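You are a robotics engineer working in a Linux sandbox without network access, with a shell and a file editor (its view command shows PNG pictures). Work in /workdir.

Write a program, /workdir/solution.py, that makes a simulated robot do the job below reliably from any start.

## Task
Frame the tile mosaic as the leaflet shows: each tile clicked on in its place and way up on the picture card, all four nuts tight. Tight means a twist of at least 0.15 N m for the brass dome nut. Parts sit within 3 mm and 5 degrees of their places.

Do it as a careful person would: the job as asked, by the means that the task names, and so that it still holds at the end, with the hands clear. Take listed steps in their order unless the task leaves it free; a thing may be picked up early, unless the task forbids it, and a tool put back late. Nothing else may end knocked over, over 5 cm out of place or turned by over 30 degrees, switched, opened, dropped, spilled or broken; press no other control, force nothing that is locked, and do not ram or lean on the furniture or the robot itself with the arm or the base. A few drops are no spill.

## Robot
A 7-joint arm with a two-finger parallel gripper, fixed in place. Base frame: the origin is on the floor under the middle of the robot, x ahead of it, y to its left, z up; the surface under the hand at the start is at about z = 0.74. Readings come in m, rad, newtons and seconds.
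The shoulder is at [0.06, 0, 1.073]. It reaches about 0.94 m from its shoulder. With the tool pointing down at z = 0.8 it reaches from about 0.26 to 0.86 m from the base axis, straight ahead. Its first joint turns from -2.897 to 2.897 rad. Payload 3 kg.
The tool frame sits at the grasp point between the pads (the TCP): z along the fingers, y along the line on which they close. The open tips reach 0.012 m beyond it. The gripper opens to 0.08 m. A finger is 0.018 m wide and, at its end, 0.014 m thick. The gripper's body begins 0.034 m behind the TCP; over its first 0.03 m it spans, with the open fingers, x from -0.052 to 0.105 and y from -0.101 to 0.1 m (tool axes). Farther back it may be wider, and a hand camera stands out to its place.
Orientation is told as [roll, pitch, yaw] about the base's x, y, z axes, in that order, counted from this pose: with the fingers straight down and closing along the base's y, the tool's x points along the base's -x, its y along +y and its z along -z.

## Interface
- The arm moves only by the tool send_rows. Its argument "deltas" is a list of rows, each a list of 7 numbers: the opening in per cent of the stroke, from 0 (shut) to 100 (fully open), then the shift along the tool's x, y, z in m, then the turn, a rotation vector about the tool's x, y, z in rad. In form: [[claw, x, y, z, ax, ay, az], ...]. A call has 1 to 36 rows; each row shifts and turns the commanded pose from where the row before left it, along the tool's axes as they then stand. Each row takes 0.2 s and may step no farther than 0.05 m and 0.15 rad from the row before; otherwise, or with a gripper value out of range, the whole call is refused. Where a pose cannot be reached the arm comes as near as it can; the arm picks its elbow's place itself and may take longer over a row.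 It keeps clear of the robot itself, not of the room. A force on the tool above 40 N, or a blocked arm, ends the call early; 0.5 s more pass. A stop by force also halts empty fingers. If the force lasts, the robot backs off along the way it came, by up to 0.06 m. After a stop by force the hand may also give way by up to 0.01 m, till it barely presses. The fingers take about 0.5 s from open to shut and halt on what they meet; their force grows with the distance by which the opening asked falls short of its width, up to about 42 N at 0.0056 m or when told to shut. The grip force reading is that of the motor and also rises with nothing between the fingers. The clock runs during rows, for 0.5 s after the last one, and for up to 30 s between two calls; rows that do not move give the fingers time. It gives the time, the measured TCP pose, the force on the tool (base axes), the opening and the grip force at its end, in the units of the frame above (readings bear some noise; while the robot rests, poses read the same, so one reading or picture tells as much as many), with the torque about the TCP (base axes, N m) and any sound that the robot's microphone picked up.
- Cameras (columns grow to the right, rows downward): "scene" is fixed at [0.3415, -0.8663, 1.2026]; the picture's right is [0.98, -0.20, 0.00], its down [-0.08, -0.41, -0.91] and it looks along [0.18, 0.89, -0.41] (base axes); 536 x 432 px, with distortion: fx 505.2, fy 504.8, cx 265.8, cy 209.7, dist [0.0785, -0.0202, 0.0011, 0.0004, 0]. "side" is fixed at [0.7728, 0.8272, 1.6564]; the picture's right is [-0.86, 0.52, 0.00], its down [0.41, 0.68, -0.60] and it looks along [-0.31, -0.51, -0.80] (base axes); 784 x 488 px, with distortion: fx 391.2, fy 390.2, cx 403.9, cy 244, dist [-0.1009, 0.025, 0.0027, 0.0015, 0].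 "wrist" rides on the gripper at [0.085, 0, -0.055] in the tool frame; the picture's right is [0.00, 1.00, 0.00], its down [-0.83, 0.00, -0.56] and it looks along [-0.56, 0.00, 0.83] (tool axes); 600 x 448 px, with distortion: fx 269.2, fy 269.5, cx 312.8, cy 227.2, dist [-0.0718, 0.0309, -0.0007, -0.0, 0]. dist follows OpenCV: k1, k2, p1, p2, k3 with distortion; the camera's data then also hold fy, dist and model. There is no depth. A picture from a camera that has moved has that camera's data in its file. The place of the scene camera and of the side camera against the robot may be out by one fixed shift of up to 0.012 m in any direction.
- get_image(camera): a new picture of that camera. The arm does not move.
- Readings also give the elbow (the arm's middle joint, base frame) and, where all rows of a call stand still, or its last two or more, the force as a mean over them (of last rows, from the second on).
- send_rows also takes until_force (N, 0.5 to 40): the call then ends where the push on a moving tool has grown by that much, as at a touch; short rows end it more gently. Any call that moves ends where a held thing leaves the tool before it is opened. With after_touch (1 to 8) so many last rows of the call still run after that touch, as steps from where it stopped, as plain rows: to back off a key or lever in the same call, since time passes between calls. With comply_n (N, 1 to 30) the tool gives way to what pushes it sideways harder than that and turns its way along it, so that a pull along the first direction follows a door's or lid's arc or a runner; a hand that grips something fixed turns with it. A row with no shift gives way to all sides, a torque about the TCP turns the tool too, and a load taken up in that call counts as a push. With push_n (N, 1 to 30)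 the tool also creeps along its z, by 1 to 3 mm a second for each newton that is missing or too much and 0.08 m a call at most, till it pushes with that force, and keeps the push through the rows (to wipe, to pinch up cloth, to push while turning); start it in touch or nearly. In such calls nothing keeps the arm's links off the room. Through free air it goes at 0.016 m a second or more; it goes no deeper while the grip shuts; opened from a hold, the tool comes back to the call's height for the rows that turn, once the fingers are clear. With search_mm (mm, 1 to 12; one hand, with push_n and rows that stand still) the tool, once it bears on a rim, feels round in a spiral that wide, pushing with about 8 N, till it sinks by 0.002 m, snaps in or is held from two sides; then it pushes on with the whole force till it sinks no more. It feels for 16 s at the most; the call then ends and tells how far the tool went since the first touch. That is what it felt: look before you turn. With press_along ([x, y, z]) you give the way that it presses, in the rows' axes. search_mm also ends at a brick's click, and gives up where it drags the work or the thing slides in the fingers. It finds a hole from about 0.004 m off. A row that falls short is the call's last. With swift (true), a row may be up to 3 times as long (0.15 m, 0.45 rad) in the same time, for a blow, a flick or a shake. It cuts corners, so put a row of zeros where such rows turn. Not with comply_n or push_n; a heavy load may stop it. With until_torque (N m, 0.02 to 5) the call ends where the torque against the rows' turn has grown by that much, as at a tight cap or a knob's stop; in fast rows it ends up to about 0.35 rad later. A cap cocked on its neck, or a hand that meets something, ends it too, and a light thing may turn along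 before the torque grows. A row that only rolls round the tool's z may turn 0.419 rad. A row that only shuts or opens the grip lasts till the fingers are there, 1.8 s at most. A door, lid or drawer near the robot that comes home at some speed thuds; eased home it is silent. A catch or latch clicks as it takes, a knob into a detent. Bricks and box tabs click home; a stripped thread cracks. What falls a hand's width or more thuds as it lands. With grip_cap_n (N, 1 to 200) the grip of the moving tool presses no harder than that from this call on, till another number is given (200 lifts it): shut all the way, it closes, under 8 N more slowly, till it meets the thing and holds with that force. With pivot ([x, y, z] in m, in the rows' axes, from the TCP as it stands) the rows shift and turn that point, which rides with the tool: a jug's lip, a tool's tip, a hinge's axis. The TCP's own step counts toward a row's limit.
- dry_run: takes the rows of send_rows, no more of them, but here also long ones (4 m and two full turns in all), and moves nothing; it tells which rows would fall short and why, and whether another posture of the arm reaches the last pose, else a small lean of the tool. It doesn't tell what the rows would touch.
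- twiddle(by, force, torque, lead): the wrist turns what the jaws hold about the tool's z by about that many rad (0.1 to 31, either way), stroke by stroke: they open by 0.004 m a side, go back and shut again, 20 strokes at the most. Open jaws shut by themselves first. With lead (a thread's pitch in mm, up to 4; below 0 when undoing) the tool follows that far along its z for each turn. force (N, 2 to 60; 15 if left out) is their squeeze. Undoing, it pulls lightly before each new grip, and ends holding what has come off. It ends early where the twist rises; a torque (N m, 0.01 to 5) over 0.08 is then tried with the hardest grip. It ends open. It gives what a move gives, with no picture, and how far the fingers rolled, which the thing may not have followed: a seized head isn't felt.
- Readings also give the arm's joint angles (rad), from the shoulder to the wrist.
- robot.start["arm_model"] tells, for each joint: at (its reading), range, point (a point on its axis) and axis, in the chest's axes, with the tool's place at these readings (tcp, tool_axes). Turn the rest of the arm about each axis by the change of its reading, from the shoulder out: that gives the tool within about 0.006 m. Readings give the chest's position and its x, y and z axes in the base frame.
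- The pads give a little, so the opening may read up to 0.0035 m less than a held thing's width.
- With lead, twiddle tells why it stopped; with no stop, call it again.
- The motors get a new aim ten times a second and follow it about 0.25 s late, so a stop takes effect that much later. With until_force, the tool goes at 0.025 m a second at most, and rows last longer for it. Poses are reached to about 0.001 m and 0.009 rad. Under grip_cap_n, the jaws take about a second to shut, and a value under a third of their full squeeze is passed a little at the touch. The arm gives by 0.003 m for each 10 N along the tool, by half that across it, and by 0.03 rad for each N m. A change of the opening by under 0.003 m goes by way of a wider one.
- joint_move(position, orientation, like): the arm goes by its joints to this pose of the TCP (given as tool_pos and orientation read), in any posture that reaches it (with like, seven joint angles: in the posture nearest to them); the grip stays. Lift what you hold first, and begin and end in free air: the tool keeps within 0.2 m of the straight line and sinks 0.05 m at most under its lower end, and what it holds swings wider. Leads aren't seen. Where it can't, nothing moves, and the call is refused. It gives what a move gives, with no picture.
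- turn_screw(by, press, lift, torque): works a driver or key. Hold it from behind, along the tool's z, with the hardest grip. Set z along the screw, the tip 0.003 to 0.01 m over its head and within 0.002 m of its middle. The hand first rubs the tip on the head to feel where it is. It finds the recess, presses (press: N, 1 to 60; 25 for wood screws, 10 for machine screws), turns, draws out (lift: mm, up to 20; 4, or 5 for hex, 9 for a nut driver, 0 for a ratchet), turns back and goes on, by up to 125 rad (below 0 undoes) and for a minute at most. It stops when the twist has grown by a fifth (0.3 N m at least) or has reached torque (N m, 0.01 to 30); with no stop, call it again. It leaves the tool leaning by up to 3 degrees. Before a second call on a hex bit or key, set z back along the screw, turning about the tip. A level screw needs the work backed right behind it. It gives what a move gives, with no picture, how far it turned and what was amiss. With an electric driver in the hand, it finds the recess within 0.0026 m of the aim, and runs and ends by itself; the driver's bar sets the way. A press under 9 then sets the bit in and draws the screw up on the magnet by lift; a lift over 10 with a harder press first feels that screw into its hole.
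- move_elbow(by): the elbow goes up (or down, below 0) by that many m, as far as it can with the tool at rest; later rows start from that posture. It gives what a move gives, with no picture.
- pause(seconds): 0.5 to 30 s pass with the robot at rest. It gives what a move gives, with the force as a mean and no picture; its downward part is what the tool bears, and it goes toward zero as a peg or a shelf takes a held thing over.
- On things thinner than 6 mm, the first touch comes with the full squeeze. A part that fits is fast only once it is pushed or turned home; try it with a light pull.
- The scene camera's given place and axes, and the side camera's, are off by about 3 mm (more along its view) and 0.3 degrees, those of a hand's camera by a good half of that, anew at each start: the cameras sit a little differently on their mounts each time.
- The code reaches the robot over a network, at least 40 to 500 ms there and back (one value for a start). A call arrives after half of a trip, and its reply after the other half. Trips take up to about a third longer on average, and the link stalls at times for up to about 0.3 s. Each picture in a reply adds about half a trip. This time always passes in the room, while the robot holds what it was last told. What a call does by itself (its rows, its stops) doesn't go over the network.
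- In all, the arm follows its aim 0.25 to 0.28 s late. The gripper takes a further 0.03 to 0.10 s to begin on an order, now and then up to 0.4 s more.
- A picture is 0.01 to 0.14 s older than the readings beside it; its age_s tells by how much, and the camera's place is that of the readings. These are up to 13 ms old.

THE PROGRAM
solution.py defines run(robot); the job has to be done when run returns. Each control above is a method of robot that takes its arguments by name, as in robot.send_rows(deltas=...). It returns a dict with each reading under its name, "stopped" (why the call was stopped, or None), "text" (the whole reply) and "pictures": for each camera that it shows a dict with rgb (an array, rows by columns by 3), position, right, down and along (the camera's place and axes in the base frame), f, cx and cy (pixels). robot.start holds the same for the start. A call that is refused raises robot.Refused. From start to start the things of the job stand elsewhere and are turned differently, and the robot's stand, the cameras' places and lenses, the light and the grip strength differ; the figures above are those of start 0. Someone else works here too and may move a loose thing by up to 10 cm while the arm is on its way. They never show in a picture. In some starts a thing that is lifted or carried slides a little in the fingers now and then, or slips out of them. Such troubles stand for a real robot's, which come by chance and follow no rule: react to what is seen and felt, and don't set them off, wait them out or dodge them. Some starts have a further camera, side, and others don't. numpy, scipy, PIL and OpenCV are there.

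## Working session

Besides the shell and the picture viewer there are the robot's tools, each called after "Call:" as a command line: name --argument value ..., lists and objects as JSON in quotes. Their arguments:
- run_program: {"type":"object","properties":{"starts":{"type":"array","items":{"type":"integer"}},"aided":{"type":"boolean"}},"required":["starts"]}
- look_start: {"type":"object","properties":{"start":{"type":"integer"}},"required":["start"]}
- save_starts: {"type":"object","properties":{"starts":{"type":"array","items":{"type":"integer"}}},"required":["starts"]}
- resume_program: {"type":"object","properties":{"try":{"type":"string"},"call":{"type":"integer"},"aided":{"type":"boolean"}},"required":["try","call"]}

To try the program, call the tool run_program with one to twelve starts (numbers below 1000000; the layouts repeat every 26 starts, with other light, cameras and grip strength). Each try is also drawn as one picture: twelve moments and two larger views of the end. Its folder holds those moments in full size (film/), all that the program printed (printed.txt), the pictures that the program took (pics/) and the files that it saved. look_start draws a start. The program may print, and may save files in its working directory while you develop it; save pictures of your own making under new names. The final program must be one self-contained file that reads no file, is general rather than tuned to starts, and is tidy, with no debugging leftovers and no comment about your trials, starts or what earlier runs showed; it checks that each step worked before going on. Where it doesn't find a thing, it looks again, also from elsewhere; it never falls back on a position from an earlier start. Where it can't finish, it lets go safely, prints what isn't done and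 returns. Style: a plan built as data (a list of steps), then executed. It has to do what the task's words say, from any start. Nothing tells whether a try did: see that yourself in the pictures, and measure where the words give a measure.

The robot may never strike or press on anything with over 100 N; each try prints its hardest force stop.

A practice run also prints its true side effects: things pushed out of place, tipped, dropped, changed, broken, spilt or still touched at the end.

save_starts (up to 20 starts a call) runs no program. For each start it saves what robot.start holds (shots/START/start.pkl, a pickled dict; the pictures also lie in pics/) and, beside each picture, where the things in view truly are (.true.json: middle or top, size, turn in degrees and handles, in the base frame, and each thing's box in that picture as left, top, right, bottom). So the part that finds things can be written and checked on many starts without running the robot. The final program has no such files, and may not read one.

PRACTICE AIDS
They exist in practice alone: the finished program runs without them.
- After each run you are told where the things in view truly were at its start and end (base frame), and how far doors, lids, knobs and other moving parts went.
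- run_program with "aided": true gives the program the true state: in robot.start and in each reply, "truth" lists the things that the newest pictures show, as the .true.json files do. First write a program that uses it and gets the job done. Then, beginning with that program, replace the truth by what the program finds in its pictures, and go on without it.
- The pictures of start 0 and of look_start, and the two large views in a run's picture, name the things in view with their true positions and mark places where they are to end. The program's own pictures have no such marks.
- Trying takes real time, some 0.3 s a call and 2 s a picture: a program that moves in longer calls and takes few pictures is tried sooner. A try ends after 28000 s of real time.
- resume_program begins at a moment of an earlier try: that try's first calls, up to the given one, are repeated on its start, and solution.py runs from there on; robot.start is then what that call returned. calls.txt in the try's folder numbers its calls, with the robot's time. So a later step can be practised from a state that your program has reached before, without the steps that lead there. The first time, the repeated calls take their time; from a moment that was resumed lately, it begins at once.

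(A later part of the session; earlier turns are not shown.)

View /workdir/v/a.png

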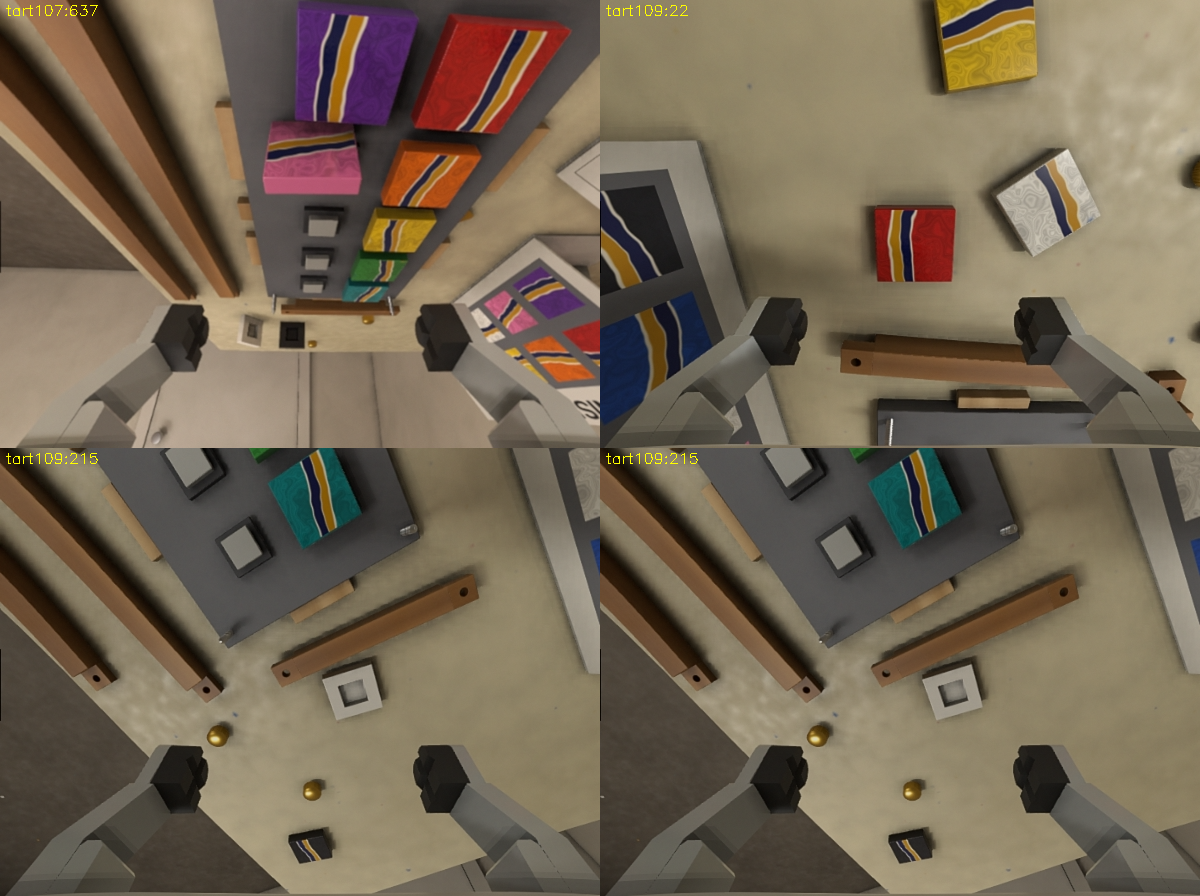

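```bash
cd /workdir; wc -l src/*.py; cat mk.sh; cat src/a_base.py src/g_job.py
```

```text
  273 src/a_base.py
  204 src/b_view.py
  238 src/c_spot.py
  166 src/d_arm.py
  156 src/e_bench.py
  100 src/e_stray.py
  211 src/f_grasp.py
  453 src/g_job.py
   61 src/h_plan.py
   62 src/z_dev.py
 1924 total
#!/bin/bash
# builds solution.py (with dev hooks unless "final")
cd /workdir; cat src/[a-y]_*.py > core.py
if [ "$1" == final ]; then cp core.py solution.py; else cat core.py src/z_dev.py $1 > solution.py; fi
"""Frame the tile mosaic: click the tiles on as the picture card shows, lay the rails, tighten the nuts.

All seeing is done with the wrist camera. Things are spotted in top-down resamplings of its pictures and then
measured by fitting their edges. Poses are 4 x 4 matrices; a part's origin is the middle of its underside.
"""
import itertools
from dataclasses import dataclass

import cv2
import numpy as np
from scipy.optimize import linear_sum_assignment
from scipy.spatial.transform import Rotation


# ---------------------------------------------------------------- geometry

def pose(position=(0, 0, 0), turn=(0, 0, 0)):
    """Pose from a position and a rotation vector or matrix."""
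    result = np.eye(4)
    result[:3, :3] = turn if np.ndim(turn) == 2 else Rotation.from_rotvec(turn).as_matrix()
    result[:3, 3] = position
    return result


def flat_pose(x, y, z, yaw=0.0):
    return pose((x, y, z), (0, 0, yaw))


def nudge(change):
    return pose(change[:3], change[3:6])


def raised(frame, height):
    return pose((0, 0, height)) @ frame


def inverse(frame):
    return pose(-frame[:3, :3].T @ frame[:3, 3], frame[:3, :3].T)


def apply(frame, points):
    return np.asarray(points) @ frame[:3, :3].T + frame[:3, 3]


def turn_of(frame):
    return Rotation.from_matrix(frame[:3, :3]).as_rotvec()


def yaw_of(frame):
    return np.arctan2(frame[1, 0], frame[0, 0])


def tilt_of(frame):
    return np.arccos(np.clip(frame[2, 2], -1, 1))


def wrap(angle, period=2 * np.pi):
    return (angle + period / 2) % period - period / 2


def apart(a, b):
    """Horizontal distance between two poses."""
    return np.hypot(*(a[:2, 3] - b[:2, 3]))


def unit(vectors):
    return vectors / (np.linalg.norm(vectors, axis=-1, keepdims=True) + 1e-12)


def lattice(*axes):
    """All combinations of the values given for each coordinate, one to a row."""
    return np.stack(np.meshgrid(*axes, indexing="ij"), -1).reshape(-1, len(axes))


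def span(half, step):
    """Values a step apart from -half to half, with zero among them."""
    count = int(round(half / step))
    return np.arange(-count, count + 1) * step


# ---------------------------------------------------------------- the robot

SHOULDER = np.array([0.06, 0.0, 1.073])
ARM_FOLDED, ARM_LENGTH = 0.213, 0.7194      # shoulder to wrist
WRIST_BACK, WRIST_ASIDE = 0.207, 0.088
ROLL_RANGE = (-2.07, 3.64)          # of the hand about its axis, from where the camera faces the arm
TOOL_DOWN = np.diag([-1.0, 1.0, -1.0])
STROKE = 0.08
TIP, FINGER_WIDTH, FINGER_THICKNESS = 0.012, 0.018, 0.0145
GENTLE_GRIP, FULL_GRIP = 24, 200            # N
LEAST_OPENING = 0.0033                      # the jaws make a smaller change by way of a much wider one
CAMERA_TILT = 0.597
CAMERA = pose((0.085, 0, -0.055), (0, -CAMERA_TILT, 0)) @ pose(turn=(0, 0, np.pi / 2))
HAND = np.vstack([lattice([-0.035, 0.035], [-0.102, -0.05, 0, 0.05, 0.102], [-0.034, -0.11]),
                  lattice([-0.052, 0.07, 0.105], [-0.03, 0, 0.03], [-0.034, -0.08]),
                  lattice([-0.06, 0.06], [-0.06, 0.06], [-0.19, -0.27])])


# ---------------------------------------------------------------- the kit

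TABLE_GUESS = 0.74
BOARD_SIZE = (0.39, 0.192, 0.012)
CLEATS = ([((x, y, 0.005), (length, 0.012, 0.01)) for x, length in ((-0.069, 0.06), (0, 0.024), (0.069, 0.06))
           for y in (-0.102, 0.102)] + [((x, 0, 0.005), (0.012, 0.06, 0.01)) for x in (-0.201, 0.201)])
PITCH, PLINTH_SIDE, STUD_SIDE, SEAT_HEIGHT, STUD_TOP = 0.066, 0.034, 0.024, 0.018, 0.024
STUDS = [(PITCH * (column - 2), PITCH * (0.5 - row)) for row in range(2) for column in range(5)]
BOLT_X, BOLT_Y, BOLT_TOP = 0.184, 0.085, 0.041
BOLTS = [(-BOLT_X, -BOLT_Y), (BOLT_X, BOLT_Y), (BOLT_X, -BOLT_Y), (-BOLT_X, BOLT_Y)]
TILE_SIDE, TILE_HEIGHT = 0.05, 0.012
RAIL_WIDTH, RAIL_HEIGHT, HOLE_RADIUS = 0.022, 0.02, 0.004
NUT_PROFILE = [(0.0105, 0), (0.0109, 0.0004)] + [(0.0109 * np.cos(a), 0.01 + 0.005 * np.sin(a))
                                                 for a in np.linspace(0, np.pi / 2, 7)]
THREAD_PITCH, THREAD_LENGTH = 0.001, 0.006


def prism_edges(profile, width, step, bevel):
    """Samples on the bevelled edges of an anticlockwise (x, z) profile drawn out along y.

    Each holds a point, its tangent and the normals of the two faces that meet there.
    """
    corners = [np.array([x, 0, z]) for x, z in profile]
    across = np.array([0, 1.0, 0])
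    samples = []

    def add(start, end, normal, other):
        length = np.linalg.norm(end - start)
        for share in np.linspace(0.002 / length, 1 - 0.002 / length, max(2, int(length / step))):
            samples.append([start + share * (end - start) - bevel * (normal + other), unit(end - start), normal, other])

    for before, here, after in zip(np.roll(corners, 1, 0), corners, np.roll(corners, -1, 0)):
        normal, previous = np.cross(across, unit(after - here)), np.cross(across, unit(here - before))
        for side in (-across, across):
            add(here + side * width / 2, after + side * width / 2, normal, side)
        if previous @ (after - here) < 0:
            add(here - across * width / 2, here + across * width / 2, normal, previous)
    return np.array(samples)


def block_edges(size, step):
    x, z = size[0] / 2, size[2]
    return prism_edges([(-x, 0), (x, 0), (x, z), (-x, z)], size[1], step, 0.0003)


def hole_edges(x, z, up):
    angles = np.linspace(0, 2 * np.pi, 16, endpoint=False)
    return np.array([[(x + HOLE_RADIUS * np.cos(a), HOLE_RADIUS * np.sin(a), z), (-np.sin(a), np.cos(a), 0),
                      (0, 0, up), (0, 0, -up)] for a in angles])


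def moved_edges(frame, edges):
    moved = edges @ frame[:3, :3].T
    moved[:, 0] += frame[:3, 3]
    return moved


@dataclass(eq=False)
class Kind:
    """A kind of part: its outer size, its solid as (centre, size) blocks, and its edges (None if it is round)."""
    name: str
    size: tuple
    blocks: list
    edges: np.ndarray
    grip_depths: tuple      # how far below its top the finger tips may take it, the best first
    count: int


def rail_kind(name, length, laps_low):
    end, step, half = length / 2, length / 2 - RAIL_WIDTH, RAIL_HEIGHT / 2
    profile = [(-end, 0), (end, 0), (end, half), (step, half), (step, RAIL_HEIGHT), (-step, RAIL_HEIGHT),
               (-step, half), (-end, half)]
    holes = [hole_edges(x, z, up) for x in (RAIL_WIDTH / 2 - end, end - RAIL_WIDTH / 2)
             for z, up in ((half, 1), (0, -1))]
    edges = np.vstack([prism_edges(profile, RAIL_WIDTH, 0.005, 0.0001)] + holes)
    if not laps_low:
        edges = moved_edges(pose((0, 0, RAIL_HEIGHT), (np.pi, 0, 0)), edges)
    blocks = [((0, 0, half), (2 * step, RAIL_WIDTH, RAIL_HEIGHT)),
              ((0, 0, half / 2 if laps_low else 1.5 * half), (length, RAIL_WIDTH, half))]
    return Kind(name, (length, RAIL_WIDTH, RAIL_HEIGHT), blocks, edges, (0.011, 0.007), 2)


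TILE_SIZE = (TILE_SIDE, TILE_SIDE, TILE_HEIGHT)
TILE = Kind("tile", TILE_SIZE, [((0, 0, TILE_HEIGHT / 2), TILE_SIZE)], block_edges(TILE_SIZE, 0.003), (0.008, 0.005), 10)
LONG_RAIL = rail_kind("long rail", BOARD_SIZE[0], laps_low=True)
SHORT_RAIL = rail_kind("short rail", BOARD_SIZE[1], laps_low=False)
RAILS = (LONG_RAIL, SHORT_RAIL)
NUT = Kind("nut", (0.022, 0.022, 0.015), [((0, 0, 0.007), (0.02, 0.02, 0.014))], None, (0.012, 0.009), 4)
NUT_SKIN = np.array([(r * np.cos(a), r * np.sin(a), z) for r, z in NUT_PROFILE
                     for a in np.linspace(0, 2 * np.pi, 72, endpoint=False)])
KINDS = (LONG_RAIL, SHORT_RAIL, TILE, NUT)
BOARD_EDGES = block_edges(BOARD_SIZE, 0.008)
STUD_EDGES = block_edges((STUD_SIDE, STUD_SIDE, STUD_TOP - SEAT_HEIGHT), 0.004)


@dataclass(eq=False)
class Part:
    """A part, its pose, how well a picture bore that out and, for a tile, its cell on the card."""
    kind: Kind
    pose: np.ndarray
    quality: float = 1.0
    cell: int = None

    def moved(self, frame):
        return Part(self.kind, frame @ self.pose, self.quality, self.cell)

    def footprint(self, margin=0.0):
        """Points spread over its underside, made wider by the margin."""
        halves = np.array(self.kind.size[:2]) / 2 + margin
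        return apply(self.pose, lattice(*(np.linspace(-half, half, int(half / 0.005) + 2) for half in halves), [0]))

    def solid(self):
        return [(self.pose @ pose(centre), np.array(size) / 2) for centre, size in self.kind.blocks]

    def corners(self):
        if self.kind is NUT:
            return apply(self.pose, NUT_SKIN[::6])
        x, y, z = self.kind.size
        return apply(self.pose, lattice([-x / 2, x / 2], [-y / 2, y / 2], [0, z]))

    def turned(self, turn):
        """The part turned about its middle by a rotation vector in its own axes."""
        middle = pose((0, 0, self.kind.size[2] / 2))
        return Part(self.kind, self.pose @ middle @ pose(turn=turn) @ inverse(middle), self.quality, self.cell)

    def middle(self):
        return apply(self.pose, (0, 0, self.kind.size[2] / 2))


@dataclass(eq=False)
class Place:
    """Where a part belongs, in the board's frame, and how far above that it first meets its stud or bolts."""
    name: str
    kind: Kind
    seat: np.ndarray
    lead: float
    cell: int = None

    def takes(self, part):
        return part.kind is self.kind and part.cell == self.cell

    def seats(self):
        """The poses in which a part may be put there; a nut is put on the end of its thread."""
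        return [self.seat @ flat_pose(0, 0, THREAD_LENGTH if self.kind is NUT else 0, turn)
                for turn in ([0] if self.kind is TILE else sides(self.kind))]


def sides(kind):
    """The turns, from a part's own axes, at which it shows the jaws the same width."""
    count = {TILE: 4, NUT: 18}.get(kind, 2)
    return np.arange(count) * 2 * np.pi / count


def distance_to(solid, points):
    """Distance of each point from the nearest of the (pose, half size) blocks."""
    nearest = np.full(np.shape(points)[:-1], 1.0)
    for frame, half in solid:
        outside = np.maximum(np.abs(apply(inverse(frame), points)) - half, 0)
        nearest = np.minimum(nearest, np.linalg.norm(outside, axis=-1))
    return nearest


def hidden_by(solid, eye, points):
    """Which of the points lie behind one of the blocks, as seen from the eye."""
    hidden = np.zeros(len(points), bool)
    for frame, half in solid:
        local = inverse(frame)
        start = apply(local, eye)
        way = apply(local, points) - start + 1e-12
        low, high = (0.0004 - half - start) / way, (half - 0.0004 - start) / way
        enter, leave = np.minimum(low, high).max(1), np.maximum(low, high).min(1)
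        hidden |= (enter < leave) & (enter < 1) & (leave > 0)
    return hidden


# ---------------------------------------------------------------- the job

SIGHT = unit(np.array([0, -0.15, 1]))       # the camera's ray midway between the picture's top and the fingers
IN_HAND = {TILE: (0.001, 0.0005, 0.001, 0.002, 0.02, 0.003), NUT: (0.001, 0.0005, 0.001, 0, 0, 0),
           SHORT_RAIL: (0.001, 0.0005, 0.001, 0.002, 0.02, 0.01), LONG_RAIL: (0.001, 0.0005, 0.001, 0.002, 0.02, 0.01)}


class Job:
    """The steps of the plan. Each checks its own result and raises Trouble where that is not as it should be."""

    def __init__(self, robot):
        self.arm, self.eye = Arm(robot), Eye()
        self.bench = None
        self.held = None        # the part in the hand, with its pose in the tool's frame
        self.stray = None       # a part that got away or may lie badly, with the pose at which it was last known
        self.done = set()       # the steps whose result holds

    # ------------------------------------------------------------ getting about and looking

    def travel(self, goal):
        """Go to a pose above the parts, by a way that keeps the hand and its load clear of the stands."""
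        self.arm.unwind()
        start = self.arm.tool
        load = np.vstack([HAND, self.held.footprint()]) if self.held else HAND
        ways = [[goal]]
        for back, up in ((0.06, 0), (0.12, 0), (0.12, 0.1), (0.2, 0.2)) if self.bench else ():
            shift = pose(self.bench.frame[:3, :3] @ (0, -back, up))
            ways += [[shift @ start, goal], [shift @ goal, goal], [shift @ start, shift @ goal, goal]]

        def clearance(way):
            poses = [step for a, b in zip([start, *way], way) for step in route(a, b)]
            if not all(in_reach(via) for via in way[:-1]):
                return -1.0
            return min(0.015, self.bench.stand_clearance(np.vstack([apply(step, load) for step in poses])))

        self.arm.move(*(max(ways, key=clearance) if self.bench else ways[0]), rest=3)

    def look(self, tool=None):
        if tool is not None:
            self.travel(tool)
        return self.eye.view(self.arm.picture(), self.arm.reading)

    def viewpoint(self, target, distance, yaw, steepest=0.5):
        """The pose from which the camera looks at the target as steeply as reach and room allow, or None."""
        for lean in np.arange(steepest, -0.7, -0.1):
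            turned = hand_pose((0, 0, 0), yaw, lean)
            tool = pose(target - apply(turned @ CAMERA, distance * SIGHT)) @ turned
            if (in_reach(tool, 0.02) and apply(tool, HAND)[:, 2].min() > TABLE_GUESS + 0.12
                    and (not self.bench or self.bench.stand_clearance(apply(tool, HAND)) > 0.03)):
                return tool
        return None

    def looks(self, *aims):
        """A view from each of the viewpoints that can be had, taken only as it is asked for."""
        for aim in aims:
            tool = self.viewpoint(*aim)
            if tool is not None:
                yield self.look(tool)

    def spot_aim(self, x, y, distance, roll=0.0, steepest=0.5, z=0.0):
        """What viewpoint takes, for a point given in the bench's frame."""
        target = apply(self.bench.frame, (x, y, z))
        return target, distance, bearing(target) + roll, steepest

    # ------------------------------------------------------------ getting to know the table

    def find_board(self):
        first = 0.7 * bearing(self.arm.tool[:3, 3])
        aims = [((SHOULDER[0] + r * np.cos(angle), r * np.sin(angle), TABLE_GUESS), 0.49, angle, 0.35)
                for r in (0.53, 0.68) for angle in (first, 0.7, 0.0, -0.7, -1.4, 1.4)]
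        for view in self.looks(*aims):
            board = spot_board(view)
            if board is not None:
                bench = Bench(board)
                if bench.measure_board([view], (0.006, 0.006, 0.006, 0, 0, 0.03), (0.006, 0.004, 0.003, 0.0015, 0.001)) > 0.55:
< truncated lines 365-461 >
...d.size[0] / 2, across, 0.4))
        views.append(self.look(raised(grasp.tool, HOVER)))
        found = measure(views, part, others=others, reaches=(0.007, 0.004, 0.002, 0.001))
        quality = measure(views[-1:], found, LOOSE if self.stray else LYING, others, (0.002, 0.001)).quality
        print("close", round(quality, 2), (found.middle() - part.middle()) * 1e3)
        if quality < 0.5 or (part.kind is TILE and tilt_of(part.pose) < 0.5 and bench.matcher.contradicts(views[-1], found)):
            raise self.doubt(part, f"the {part.kind.name} does not lie as it did")
        tool = found.pose @ inverse(part.pose) @ grasp.tool
        part.pose = found.pose
        arm.claw = 100 * grasp.opening / STROKE
        arm.settle(raised(tool, 0.024), within=0.001)
        return tool

    def drag(self, grasp):
        """Press the finger tips on the part and draw it along."""
        arm, part = self.arm, grasp.part
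        self.hover(grasp)
        if not arm.sink(0.032, 0.002, 3):
            raise self.doubt(part, f"the fingers do not meet the {part.kind.name}")
        start = arm.tool
        arm.follow(route(start, pose(grasp.stroke) @ start, 0.004), push_n=5)
        part.pose = pose((*(arm.tool - start)[:2, 3], 0)) @ part.pose
        if not self.stray:
            self.bench.loose = []
        arm.rise(HOVER, 0.02)

    def take(self, grasp):
        """Grip the part and lift it."""
        arm, bench, part = self.arm, self.bench, grasp.part
        tool = self.hover(grasp)
        if arm.sink(arm.tool[2, 3] - tool[2, 3], 0.003, 6) and arm.tool[2, 3] > tool[2, 3] + 0.002:
            raise self.doubt(part, f"a finger met something beside the {part.kind.name}")
        arm.grip(GENTLE_GRIP)
        if abs(arm.width - part.kind.size[1] + 0.001) > 0.0035:
            raise self.doubt(part, f"the jaws shut to {arm.width:.3f} m, not on the {part.kind.name}")
        if part.kind in RAILS:
            arm.grip(FULL_GRIP)
        bench.loose.remove(part)
        self.held, self.stray, arm.load = gripped(part, arm.tool), None, arm.width
        arm.move(raised(arm.tool, 0.01), raised(arm.tool, CARRY), rest=0, step=0.015)

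    def measure_held(self, view):
        """Measure how the part sits in the jaws, for it may have slid; tells whether the view bears that out."""
        kind = self.held.kind
        jaws = pose(self.held.pose[:3, 3])
        solid = Part(kind, np.eye(4)).solid() if kind in RAILS else ()

        def fit(start, reaches):
            def placed(change):
                return jaws @ start @ nudge(change) @ inverse(jaws) @ self.held.pose
            change, support = fit_edges([view], kind.edges, lambda x, view: inverse(self.eye.mount) @ placed(x),
                                        IN_HAND[kind], reaches, solid)
            return Part(kind, placed(change), support, self.held.cell)

        best = fit(np.eye(4), (0.001, 0.0007, 0.0005))
        first = best.quality
        if best.quality < 0.8:
            slid = max((fit(pose((x, 0, z), (0, tip, 0)), (0.003, 0.002, 0.001, 0.0005))
                        for x, z, tip in lattice([0, -0.004, 0.004], [0, 0.004], [0] if kind is NUT else [0, -0.12, 0.12])),
                       key=lambda part: part.quality)
            best = slid if slid.quality > best.quality + 0.1 else best
        change = inverse(jaws) @ best.pose @ inverse(self.held.pose) @ jaws
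        print("held", kind.name, change[:3, 3] * 1e3, turn_of(change) * 1e3, round(first, 2), round(best.quality, 2))
        if best.quality > 0.45:
            self.held = best
        return best.quality > 0.45

    def let_go(self, wider=0.01, clicked=False):
        """Open the jaws and draw them up.

        Beside a tile a finger has no room to open. A rail is then let slide down its bolts from a little higher,
        and from a tile that has clicked the fingers slip off.
        """
        arm, solid = self.arm, self.bench.solid()
        lifts = [lift for lift in (np.arange(14) / 1000 if self.held.kind in RAILS else [0])
                 if finger_room(solid, raised(arm.tool, lift), arm.width + wider).min() > 0.0015]
        if lifts and lifts[0]:
            arm.rise(lifts[0], 0.004)
        self.held = arm.load = None
        if clicked and not lifts:
            arm.grip(1)
            arm.follow(route(arm.tool, raised(arm.tool, 0.014), 0.004))
        else:
            arm.set_jaws(arm.width + (wider if lifts else LEAST_OPENING))
        arm.move(raised(arm.tool, 0.016), raised(arm.tool, HOVER), rest=3, step=0.01)

    def lay_aside(self):
        """Set the held part down on a free place, turned as far toward the right way up as the hand can."""
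        arm, bench = self.arm, self.bench
        tool = spot_to_lay(bench, self.held, arm.tool)
        if tool is None:
            raise Trouble(f"there is no room to lay the {self.held.kind.name} down")
        known = self.measure_held(self.look(raised(tool, CARRY)))
        gap = max(0, bench.frame[2, 3] - self.held.moved(tool).corners()[:, 2].min()) + (0.008 if known else 0.025)
        arm.move(raised(tool, gap), step=0.02)
        arm.sink(gap + (0.008 if self.held.moved(tool).corners()[:, 2].min() < bench.frame[2, 3] + 0.004 else 0), 0.0012, 3)
        self.stray = self.held.moved(arm.tool)
        self.let_go(0.03)

    # ------------------------------------------------------------ fitting

    def choose_grasp(self, place):
        """The next move toward filling the place: to fit a part if that can be done, else to fetch or drag one."""
        bench = self.bench
        if not self.stray and not any(place.takes(part) for part in bench.loose):
            self.survey()
        parts = [self.stray] if self.stray else [part for part in bench.loose if place.takes(part)]
        if not parts:
            self.stray = Part(place.kind, bench.board @ place.seat, cell=place.cell)
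            raise Trouble(f"no {place.kind.name} for it lies on the table")
        options = ([grasp for part in parts if not self.stray and (grasp := grasp_to_fit(bench, part, place, self.arm.tool))]
                   or [grasp for part in parts if (grasp := grasp_to_fetch(bench, part))]
                   or [grasp for part in parts if (grasp := way_to_drag(bench, part))])
        if not options:
            raise self.doubt(parts[0], f"the {place.kind.name} cannot be gripped where it lies")
        grasp = min(options, key=lambda grasp: grasp.cost + apart(grasp.part.pose, bench.board @ place.seat))
        print("grasp", place.name, grasp.seat is not None, grasp.stroke, round(grasp.cost, 2), grasp.tool[:3, 3], hand_angles(grasp.tool), grasp.opening)
        return grasp

    def line_up(self, seat):
        """Look at the held part and the board; returns the pose of the tool that puts the part in its seat."""
        bench, name = self.bench, self.held.kind.name
        view = self.look()
        if not self.measure_held(view):
            raise Trouble(f"the {name} does not show in the jaws as it should")
        support = bench.measure_board([view], held=self.held.moved(view.tool))
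        print("board", round(support, 2), (inverse(bench.frame) @ bench.board)[:3, 3] * 1e3, yaw_of(inverse(bench.frame) @ bench.board) * 1e3)
        goal = bench.board @ seat @ inverse(self.held.pose)
        if np.abs(hand_angles(goal)[1:]).max() > 0.12:
            raise Trouble(f"the {name} has turned in the jaws")
        return goal

    def set_on(self, seat, lead):
        """Carry the held part over the seat and lower it; where it sticks, look and feel. Tells whether it clicked."""
        arm, kind = self.arm, self.held.kind
        self.travel(raised(self.bench.board @ seat @ inverse(self.held.pose), CARRY - seat[2, 3]))
        goal, clicks = self.line_up(seat), arm.clicks
        for action in ("align", "lower", "look", "feel", "lower", "look", "align", "lower", "feel"):
            if action == "look":
                goal = self.line_up(seat)
            if action == "align" or (action == "look" and apart(arm.tool, goal) > 0.0025):
                if arm.tool[2, 3] < goal[2, 3] + lead + 0.002:
                    arm.rise(goal[2, 3] + lead + 0.003 - arm.tool[2, 3])
                arm.settle(raised(goal, lead + 0.003))
            if action == "feel" and arm.tool[2, 3] < goal[2, 3] + lead + 0.001:
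                arm.follow([], rest=3, push_n=6, search_mm=4)
            elif action != "look":
                arm.sink(arm.tool[2, 3] - goal[2, 3] + 0.003, 0.0012, 6)
            print("left", action, (arm.tool[:3, 3] - goal[:3, 3]) * 1e3)
            clicked = kind is TILE and arm.clicks > clicks
            if clicked or arm.tool[2, 3] - goal[2, 3] < 0.0018:
                return clicked
        raise Trouble(f"the {kind.name} does not go down into its place")

    def sits_right(self, place, views):
        """Whether one of the views shows the part that is noted for the place, sitting there the right way up."""
        bench = self.bench
        others = [part.moved(bench.board) for other, part in bench.fitted.items() if other is not place]
        part = bench.fitted[place].moved(bench.board)
        for view in views:
            found = measure([view], part, (0.001, 0.001, 0.001, 0.01, 0.01, 0.01), others, (0.002, 0.0015, 0.001))
            miss = inverse(part.pose) @ found.pose
            print("confirm", place.name, round(found.quality, 2), miss[:3, 3] * 1e3, turn_of(miss) * 1e3)
            if (found.quality > 0.5 and np.linalg.norm(miss[:3, 3]) < 0.003 and np.linalg.norm(turn_of(miss)) < 0.06
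                    and not (part.kind is TILE and bench.matcher.contradicts(view, found))):
                return True
        return False

    def views_of(self, point):
        """Views of a point on the board, the first from where the hand is; each measures the board anew."""
        x, y, z = point
        for view in itertools.chain([self.look()], self.looks(*(self.spot_aim(x, y, 0.2, roll, 0.2, z) for roll in (0, 1.5, 3)))):
            self.bench.measure_board([view])
            yield view

    def confirm(self, place, seat):
        """Note the part as fitted if it shows in its seat."""
        bench = self.bench
        bench.fitted[place] = Part(place.kind, seat, cell=place.cell)
        if not self.sits_right(place, self.views_of(seat[:3, 3])):
            raise self.lose(place, f"the {place.kind.name} does not sit right")

    def put_on(self, place):
        """Bring a part, by way of other spots if need be, and leave it in its place."""
        for _ in range(8):
            if self.stray:
                self.seek_stray(place)
            if place in self.bench.fitted:
                self.press_tiles()
                return
            grasp = self.choose_grasp(place)
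            if grasp.stroke is not None:
                self.drag(grasp)
                continue
            self.take(grasp)
            if grasp.seat is None:
                self.lay_aside()
            else:
                self.let_go(clicked=self.set_on(grasp.seat, place.lead))
                self.confirm(place, grasp.seat)
        raise Trouble(f"the {place.kind.name} does not come to lie so that it can be fitted")

    def press_tiles(self):
        """While a tile has not clicked or has sprung off, press on the tiles with the finger tips, the nearest first."""
        arm, bench = self.arm, self.bench
        tiles = sorted((bench.board @ place.seat for place in bench.fitted if place.kind is TILE),
                       key=lambda seat: apart(seat, arm.tool))
        for seat in tiles:
            if arm.clicks >= len(tiles):
                break
            print("press", arm.clicks, len(tiles))
            touch = easiest_press(bench, apply(seat, (0, 0, TILE_HEIGHT + TIP)), arm.tool)
            arm.claw = 0.0
            self.travel(raised(touch, 0.035))
            arm.move(raised(touch, 0.005), step=0.015)
            arm.sink(0.012, 0.001, 9)
            arm.rise(0.035, 0.02)
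        arm.clicks = len(tiles)

    def turn_nut(self, place, axis, grip, torque, most):
        """Screw the nut on stroke by stroke, by so many radians at most; tells whether the twist rose to the torque."""
        arm = self.arm
        low, high = widest_stroke(self.bench, axis)
        while most > 0:
            arm.roll(roll_of(arm.tool) - high, 0.4)
            arm.settle(hand_pose(axis, bearing(axis) + high), within=0.001)
            arm.grip(GENTLE_GRIP)
            if abs(arm.width - NUT.size[1]) > 0.003:
                raise self.lose(place, "the jaws do not find the nut on its bolt")
            if grip != GENTLE_GRIP:
                arm.grip(grip)
            stroke = min(high - low, most)
            stopped = arm.roll(stroke, 0.3 if grip == GENTLE_GRIP else 0.15, until_torque=torque)
            arm.set_jaws(NUT.size[1] + 0.008)
            most -= stroke
            if stopped and "torque" in stopped:
                return True
        return False

    def tighten(self, place):
        """Run the nut down with a gentle grip, then draw it tight with the hardest."""
        arm, bench = self.arm, self.bench
        axis = apply(bench.board @ place.seat, (0, 0, TIP + 0.003))
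        over = hand_pose(axis, bearing(axis) + np.clip(roll_of(arm.tool), *widest_stroke(bench, axis)))
        arm.claw = 100 * (NUT.size[1] + 0.008) / STROKE
        self.travel(raised(over, 0.045))
        arm.settle(raised(over, 0.024), within=0.001)
        if arm.sink(arm.tool[2, 3] - axis[2], 0.003, 6) and arm.tool[2, 3] > axis[2] + 0.003:
            raise self.lose(place, "a finger met the nut")
        self.turn_nut(place, axis, GENTLE_GRIP, 0.1, 48)
        tight = self.turn_nut(place, axis, FULL_GRIP, 0.2, 20)
        if tight:
            self.turn_nut(place, axis, FULL_GRIP, 0.3, 1.5)
        arm.move(raised(arm.tool, HOVER), rest=3, step=0.02)
        self.confirm(place, place.seat)
        if not tight:
            raise Trouble("the nut does not come tight")

    def inspect(self):
        """Draw the hand back and look over all that is on the board."""
        bench = self.bench
        self.press_tiles()
        views = list(self.looks(*(self.spot_aim(x, -0.02, 0.28, 0, 0.2) for x in (-0.1, 0.1))))
        bench.measure_board(views)
        for place in list(bench.fitted):
            if not self.sits_right(place, views):
                self.confirm(place, bench.fitted[place].pose)

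    def recover(self):
        """Come back to a state from which any step can begin: the hand empty and above the parts."""
        arm = self.arm
        if self.held and not arm.load:
            self.stray, self.held = self.held.moved(arm.tool), None
        if not self.held and arm.claw == 0:
            arm.set_jaws(arm.width + 0.006)
        if self.bench and arm.tool[2, 3] < self.bench.frame[2, 3] + HOVER:
            arm.rise(self.bench.frame[2, 3] + HOVER + 0.012 - arm.tool[2, 3])
        if self.held:
            self.lay_aside()
        arm.claw = 100.0
```

```bash
cd /workdir; cat src/f_grasp.py src/h_plan.py
```

```text
# ---------------------------------------------------------------- choosing grips

HOVER = 0.075       # height above a grip from which the part is looked at
CARRY = 0.062       # height of a carried part's underside above the table


@dataclass
class Grasp:
    """A way to set the fingers on a part, with the seat on the board that it suits or the stroke that drags the part."""
    part: Part
    tool: np.ndarray
    opening: float
    cost: float
    seat: np.ndarray = None
    stroke: np.ndarray = None


def finger_points(opening):
    """Points on each finger, with its side of the gripper's body, in the tool's frame."""
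    inner = opening / 2
    finger = np.vstack([lattice(span(FINGER_WIDTH / 2, 0.0045), inner + np.linspace(0, FINGER_THICKNESS, 3), [TIP, 0.002]),
                        lattice(span(0.011, 0.011), [inner + 0.026], [-0.024]),
                        lattice([-0.035, 0.035], np.linspace(0, 0.102, 7), [-0.034]),
                        lattice([-0.052, 0.06, 0.08, 0.105], [0, 0.015, 0.03], [-0.034])])
    return np.array([finger, finger * (1, -1, 1)])


def finger_room(solid, tool, opening):
    """How far each finger, with its side of the gripper's body, stays from the solid."""
    near = [(frame, half) for frame, half in solid if apart(frame, tool) < 0.13 + half.max()]
    return distance_to(near, apply(tool, finger_points(opening))).min(1)


def shortfall(room, wanted):
    return 100 * np.maximum(wanted - room, 0).sum()


def by_tips(tips, yaw, lean, bank=0.0):
    return flat_pose(*tips, yaw) @ pose(turn=(bank, 0, 0)) @ hand_pose((0, 0, 0), 0, lean) @ pose((0, 0, -TIP))


def stances(part):
    """Frames at the part's middle, z about up and y along a line on which the jaws can hold it, with its size in each."""
    kind = part.kind
    for turn, over, aside in itertools.product(sides(kind), range(4), range(2 if kind in RAILS else 1)):
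        relabel = pose(turn=(aside * np.pi / 2, 0, 0)) @ pose(turn=(0, over * np.pi / 2, 0))
        frame = part.pose @ flat_pose(0, 0, kind.size[2] / 2, turn) @ relabel
        if frame[2, 2] > 0.65 and abs(frame[2, 1]) < (0.2 if kind is NUT else 0.75):
            yield frame, np.abs(kind.size @ relabel[:3, :3])


def grips_on(part, table, leans, twists):
    """Poses of the tool on the part, each with the width across the jaws and how awkward it is.

    A twist is a skew and a bank against the part's sides, which the jaws take out as they shut.
    """
    kind = part.kind
    offsets = {TILE: span(0.014, 0.007), NUT: [0], SHORT_RAIL: span(0.04, 0.02), LONG_RAIL: span(0.08, 0.02)}[kind]
    for (frame, size), offset, depth, lean, (skew, cant) in itertools.product(stances(part), offsets, kind.grip_depths, leans, twists):
        slope = np.arcsin(frame[2, 1])
        bank = np.clip(slope, -0.35, 0.35) + cant
        width = (size[1] / np.cos(skew) + (FINGER_WIDTH + 2 * abs(offset)) * np.tan(abs(skew))
                 + size[2] * abs(np.sin(bank - slope)))
        tips = apply(frame @ flat_pose(0, 0, 0, skew), (offset, 0, size[2] / 2 - depth))
        tool = by_tips(tips, np.arctan2(-frame[0, 1], frame[1, 1]) + skew, lean, bank)
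        tool = raised(tool, max(0, table + 0.002 - apply(tool, finger_points(width + 0.018))[..., 2].min()))
        pads = apply(inverse(frame) @ tool, [(0, -size[1] / 2, TIP), (0, size[1] / 2, TIP)])
        if pads[:, 2].max() < size[2] / 2 - 0.0035 and abs(offset) < size[0] / 2:
            yield tool, width, (2 * abs(lean) + 3 * abs(skew) + 3 * abs(cant) + abs(bank) + 2 * abs(offset) / kind.size[0]
                                + 100 * (kind.grip_depths[0] - depth) * (0.6 if kind in RAILS else 2))


def usable(bench, tool):
    """Whether the hand can come down to this pose from above, clear of the stands."""
    return in_reach(tool) and in_reach(raised(tool, HOVER)) and bench.stand_clearance(apply(tool, HAND)) > 0.003


def takings(bench, solid, part, leans=(0,), twists=((0, 0),)):
    """The ways to take the part for which there is reach and room beside the solid."""
    for tool, width, cost in grips_on(part, bench.frame[2, 3], leans, twists):
        if usable(bench, tool):
            cost += shortfall(bench.stand_clearance(apply(tool, HAND)), 0.015) + shortfall(reach_left(tool), 0.014)
            for slack, price in ((0.018, 0), (0.008, 0.25)):
                room = finger_room(solid, tool, width + slack).min() if width + slack <= STROKE else 0
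                if room > 0.001:
                    yield Grasp(part, tool, width + slack, cost + price + shortfall(room, 0.006))
                if room > 0.006:
                    break


def gripped(part, tool):
    """The part, in the tool's frame, once the jaws have squared it and drawn it to their middle."""
    lying = inverse(tool) @ part.pose
    across = lying[1, :3]
    across = unit(across * ((1, 1, 0) if part.kind is NUT else np.abs(across) == np.abs(across).max()))
    held = Part(part.kind, pose(turn=np.cross(lying[:3, :3] @ across, (0, 1, 0))) @ lying, cell=part.cell)
    return held.moved(pose((0, -held.middle()[1], 0)))


def grasp_to_fit(bench, part, place, hand):
    """The best upright grip that serves to put the part in its place, or None."""
    solid = [(bench.board @ frame, half) for frame, half in bench.board_solid()]
    options = []
    for grasp, seat in itertools.product(takings(bench, bench.solid(part), part), place.seats()):
        tool = bench.board @ seat @ inverse(part.pose) @ grasp.tool
        if in_reach(tool) and in_reach(raised(tool, CARRY)):
            room = 1.0 if part.kind is NUT else finger_room(solid, tool, part.kind.size[1] + LEAST_OPENING / 2)
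            cost = (grasp.cost + shortfall(room, 0.006) + shortfall(bench.stand_clearance(apply(tool, HAND)), 0.012)
                    + 0.03 * abs(roll_of(grasp.tool) - roll_of(hand))
                    + part.kind.size[0] * abs(roll_of(tool) - roll_of(grasp.tool)))
            options.append(Grasp(part, grasp.tool, grasp.opening, cost, seat))
    return min(options, key=lambda grasp: grasp.cost, default=None)


RELEASES = np.array([hand_pose((0, 0, 0), 0, lean, bank) for lean, bank in lattice(np.arange(-7, 25) / 20, span(1.0, 0.05))])


def best_release(held):
    """How to lean and bank the hand so that the part it lets go of comes to lie right way up, or on the way to that.

    Returns the tool's pose over the origin of a table that the part or the hand just touches, and how poor that is.
    """
    up = RELEASES[:, 2, :3]
    hand = np.vstack([HAND, *finger_points(held.kind.size[1] + 0.02)])
    heights = np.maximum(-(up @ held.corners().T).min(1), 0.002 - (up @ hand.T).min(1))
    tilts = np.arccos(np.clip(up @ held.pose[:3, 2], -1, 1))
    costs = np.maximum(tilts - 0.45, 0) + 0.2 * tilts + 8 * (heights + up @ held.middle())
    costs += 3 * np.abs(up @ held.pose[:3, 0]) if held.kind in RAILS else np.abs(up[:, 1]) ** 2
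    best = costs.argmin()
    return raised(RELEASES[best], heights[best]), costs[best]


def grasp_to_fetch(bench, part):
    """The least awkward grip on a part that has to be moved or turned over before it can be fitted, or None."""
    twists = {TILE: lattice(span(0.4, 0.2), [0]), NUT: [(0, 0)]}.get(part.kind, lattice([0], span(0.3, 0.15)))
    options = takings(bench, bench.solid(part), part, (-0.35, -0.15, 0, 0.15, 0.3, 0.45, 0.58, 0.7), twists)
    return min(options, key=lambda grasp: grasp.cost + 10 * best_release(gripped(part, grasp.tool))[1], default=None)


def presses_on(part):
    """Poses of the tool, each with an opening, that set both finger tips on top of the part."""
    for (frame, size), lean, share in itertools.product(stances(part), (0, 0.25, -0.25, 0.5), (0, 0.15, -0.15)):
        if size[0] >= size[1] and (share == 0 or part.kind in RAILS):
            tips = apply(frame, (share * size[0], 0, size[2] / 2)) + (0, 0, FINGER_WIDTH / 2 * abs(np.sin(lean)))
            yield by_tips(tips, yaw_of(frame) + np.pi / 2, lean), np.clip(size[0] - 0.04, 0, 0.06)


def way_to_drag(bench, part):
    """How the finger tips can drag a part that cannot be gripped, or one that hems it in, until it can; or None."""
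    movers = [other for other in bench.loose if other is part or distance_to(other.solid(), part.corners()).min() < 0.03
              or distance_to(part.solid(), other.corners()).min() < 0.03]
    for length, mover, angle in itertools.product((0.025, 0.05, 0.09), movers, np.arange(16) * np.pi / 8):
        solid = bench.solid(mover)
        stroke = apply(flat_pose(0, 0, 0, yaw_of(bench.frame) + angle), (length, 0, 0))
        shifts = [pose(share * stroke) for share in np.linspace(0, 1, int(length / 0.006))]
        rim = Part(mover.kind, mover.pose @ pose((0, 0, mover.kind.size[2] / 2))).footprint(-0.004)
        moved = mover.moved(shifts[-1])
        if (distance_to(solid, np.vstack([apply(shift, rim) for shift in shifts[1:]])).min() < 0.002
                or bench.stand_clearance(moved.corners()) < 0.01 or not bench.bears(moved)):
            continue
        grips = takings(bench, solid, moved) if mover is part else takings(
            bench, bench.solid(part, mover) + moved.solid(), part)
        if any(grasp.cost < 1.0 for grasp in grips):
            for tool, opening in presses_on(mover):
                if all(usable(bench, shift @ tool) and finger_room(solid, shift @ tool, opening).min() > 0.002
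                       for shift in shifts[::3] + shifts[-1:]):
                    return Grasp(mover, tool, opening, length, stroke=stroke)
    return None


def spot_to_lay(bench, held, hand):
    """The tool's pose that sets the held part down on a free place nearby, within easy reach; or None."""
    release, solid = best_release(held)[0], bench.solid()
    now, lying = held.moved(hand), held.moved(release)
    to_spot = inverse(flat_pose(*lying.middle()[:2], 0, yaw_of(lying.pose) if held.kind in RAILS else 0)) @ release
    spots = apply(bench.frame, lattice(span(0.58, 0.02), span(0.26, 0.02), [0]))
    ranges = np.linalg.norm(spots[:, :2] - SHOULDER[:2], axis=1)
    spots = spots[(ranges > 0.33) & (ranges < 0.72) & bench.table[bench.cells(spots)]]
    spots = spots[np.argsort(np.linalg.norm(spots - now.middle(), axis=1))]
    for margin, spot in itertools.product((0.05, 0.022) if tilt_of(lying.pose) > 0.2 else (0.022,), spots):
        if held.kind in RAILS:
            yaws = [yaw_of(now.pose), *(yaw_of(bench.frame) + np.arange(4) * np.pi / 2)]
            yaws.sort(key=lambda yaw: abs(wrap(yaw - yaw_of(now.pose))))
        else:
            yaws = bearing(spot) + np.array([roll_of(hand), 0, 1.2, -1.2])
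        for yaw in yaws:
            laid = flat_pose(*spot, yaw)
            tool = laid @ to_spot
            if (usable(bench, tool) and bench.has_room(Part(held.kind, laid), margin)
                    and finger_room(solid, tool, held.kind.size[1] + 0.03).min() > 0.005):
                return tool
    return None


def widest_stroke(bench, point):
    """The rolls of the upright hand at this point between which it can turn within reach and clear of the stands."""
    rolls = np.arange(ROLL_RANGE[0] + 0.3, ROLL_RANGE[1] - 0.3, 0.05)
    tools = [hand_pose(point, bearing(point) + roll) for roll in rolls]
    clearance = np.array([bench.stand_clearance(apply(tool, HAND)) if in_reach(tool) else -1 for tool in tools])
    free = clearance >= min(0.008, np.sort(clearance)[-16])
    runs = np.split(np.flatnonzero(free), np.flatnonzero(np.diff(np.flatnonzero(free)) > 1) + 1)
    return rolls[max(runs, key=len)[[0, -1]]]


def easiest_press(bench, point, hand):
    """The upright pose at this point, within reach and clear of the stands, that the hand has to roll least for."""
    tools = [hand_pose(point, yaw) for yaw in yaw_of(bench.frame) + np.arange(8) * np.pi / 4]
    return min(tools, key=lambda tool: 0.1 * abs(roll_of(tool) - roll_of(hand)) + shortfall(reach_left(tool), 0.02)
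               + shortfall(bench.stand_clearance(apply(tool, HAND)), 0.025))


# ---------------------------------------------------------------- the plan

ATTEMPTS = 7


@dataclass(eq=False)
class Step:
    """One step of the plan: what it does, the method of Job that does it, and the place that it is about, if any."""
    what: str
    action: callable
    place: Place = None


def build_plan():
    """The steps in the leaflet's order."""
    rail_z, nut_z = BOARD_SIZE[2], BOARD_SIZE[2] + RAIL_HEIGHT
    # Every other tile of the bottom row goes first, so that the fingers have room beside as many as may be.
    tiles = [Place(f"tile {cell % 5 + 1} of the {'bottom' if cell > 4 else 'top'} row", TILE,
                   flat_pose(*STUDS[cell], SEAT_HEIGHT), STUD_TOP - SEAT_HEIGHT, cell)
             for cell in (0, 1, 2, 3, 4, 5, 7, 9, 6, 8)]
    rails = [Place(f"the {name} rail", LONG_RAIL, flat_pose(0, y, rail_z), BOLT_TOP - rail_z)
             for name, y in (("top", BOLT_Y), ("bottom", -BOLT_Y))]
    rails += [Place(f"the {name} rail", SHORT_RAIL, flat_pose(x, 0, rail_z, np.pi / 2), BOLT_TOP - rail_z - RAIL_HEIGHT / 2)
              for name, x in (("left", -BOLT_X), ("right", BOLT_X))]
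    nuts = [Place(f"the {'top' if y > 0 else 'bottom'} {'right' if x > 0 else 'left'} nut", NUT,
                  flat_pose(x, y, nut_z), BOLT_TOP - nut_z - THREAD_LENGTH) for x, y in BOLTS]
    return [Step("find the board", Job.find_board),
            Step("calibrate the camera", Job.calibrate),
            Step("read the picture card", Job.read_picture_card),
            Step("find the parts", Job.survey),
            *[Step(f"click on {place.name}", Job.put_on, place) for place in tiles],
            Step("look the tiles over", Job.inspect),
            *[Step(f"lay {place.name}", Job.put_on, place) for place in rails],
            *[Step(f"{verb} {place.name}", action, place) for place in nuts
              for verb, action in (("put on", Job.put_on), ("tighten", Job.tighten))],
            Step("look the mosaic over", Job.inspect)]


def attempt(job, step):
    """Try one step from a clean state; tells whether it got done."""
    try:
        job.recover()
        step.action(job, *([step.place] if step.place else []))
    except Trouble as trouble:
        print(f"! {step.what}: {trouble}")
        return False
    job.done.add(step)
    return True


def execute(job, plan):
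    """Always take the first step whose result does not hold, until none is left or one has failed too often."""
    failures = dict.fromkeys(plan, 0)
    while (left := [step for step in plan if step not in job.done]) and failures[left[0]] < ATTEMPTS:
        failures[left[0]] += not attempt(job, left[0])
    any(attempt(job, Step("put the hand away", Job.recover)) for _ in range(3))
    print("! Not done: " + "; ".join(step.what for step in left) if left else "! The mosaic is framed.")


def run(robot):
    execute(Job(robot), build_plan())
```

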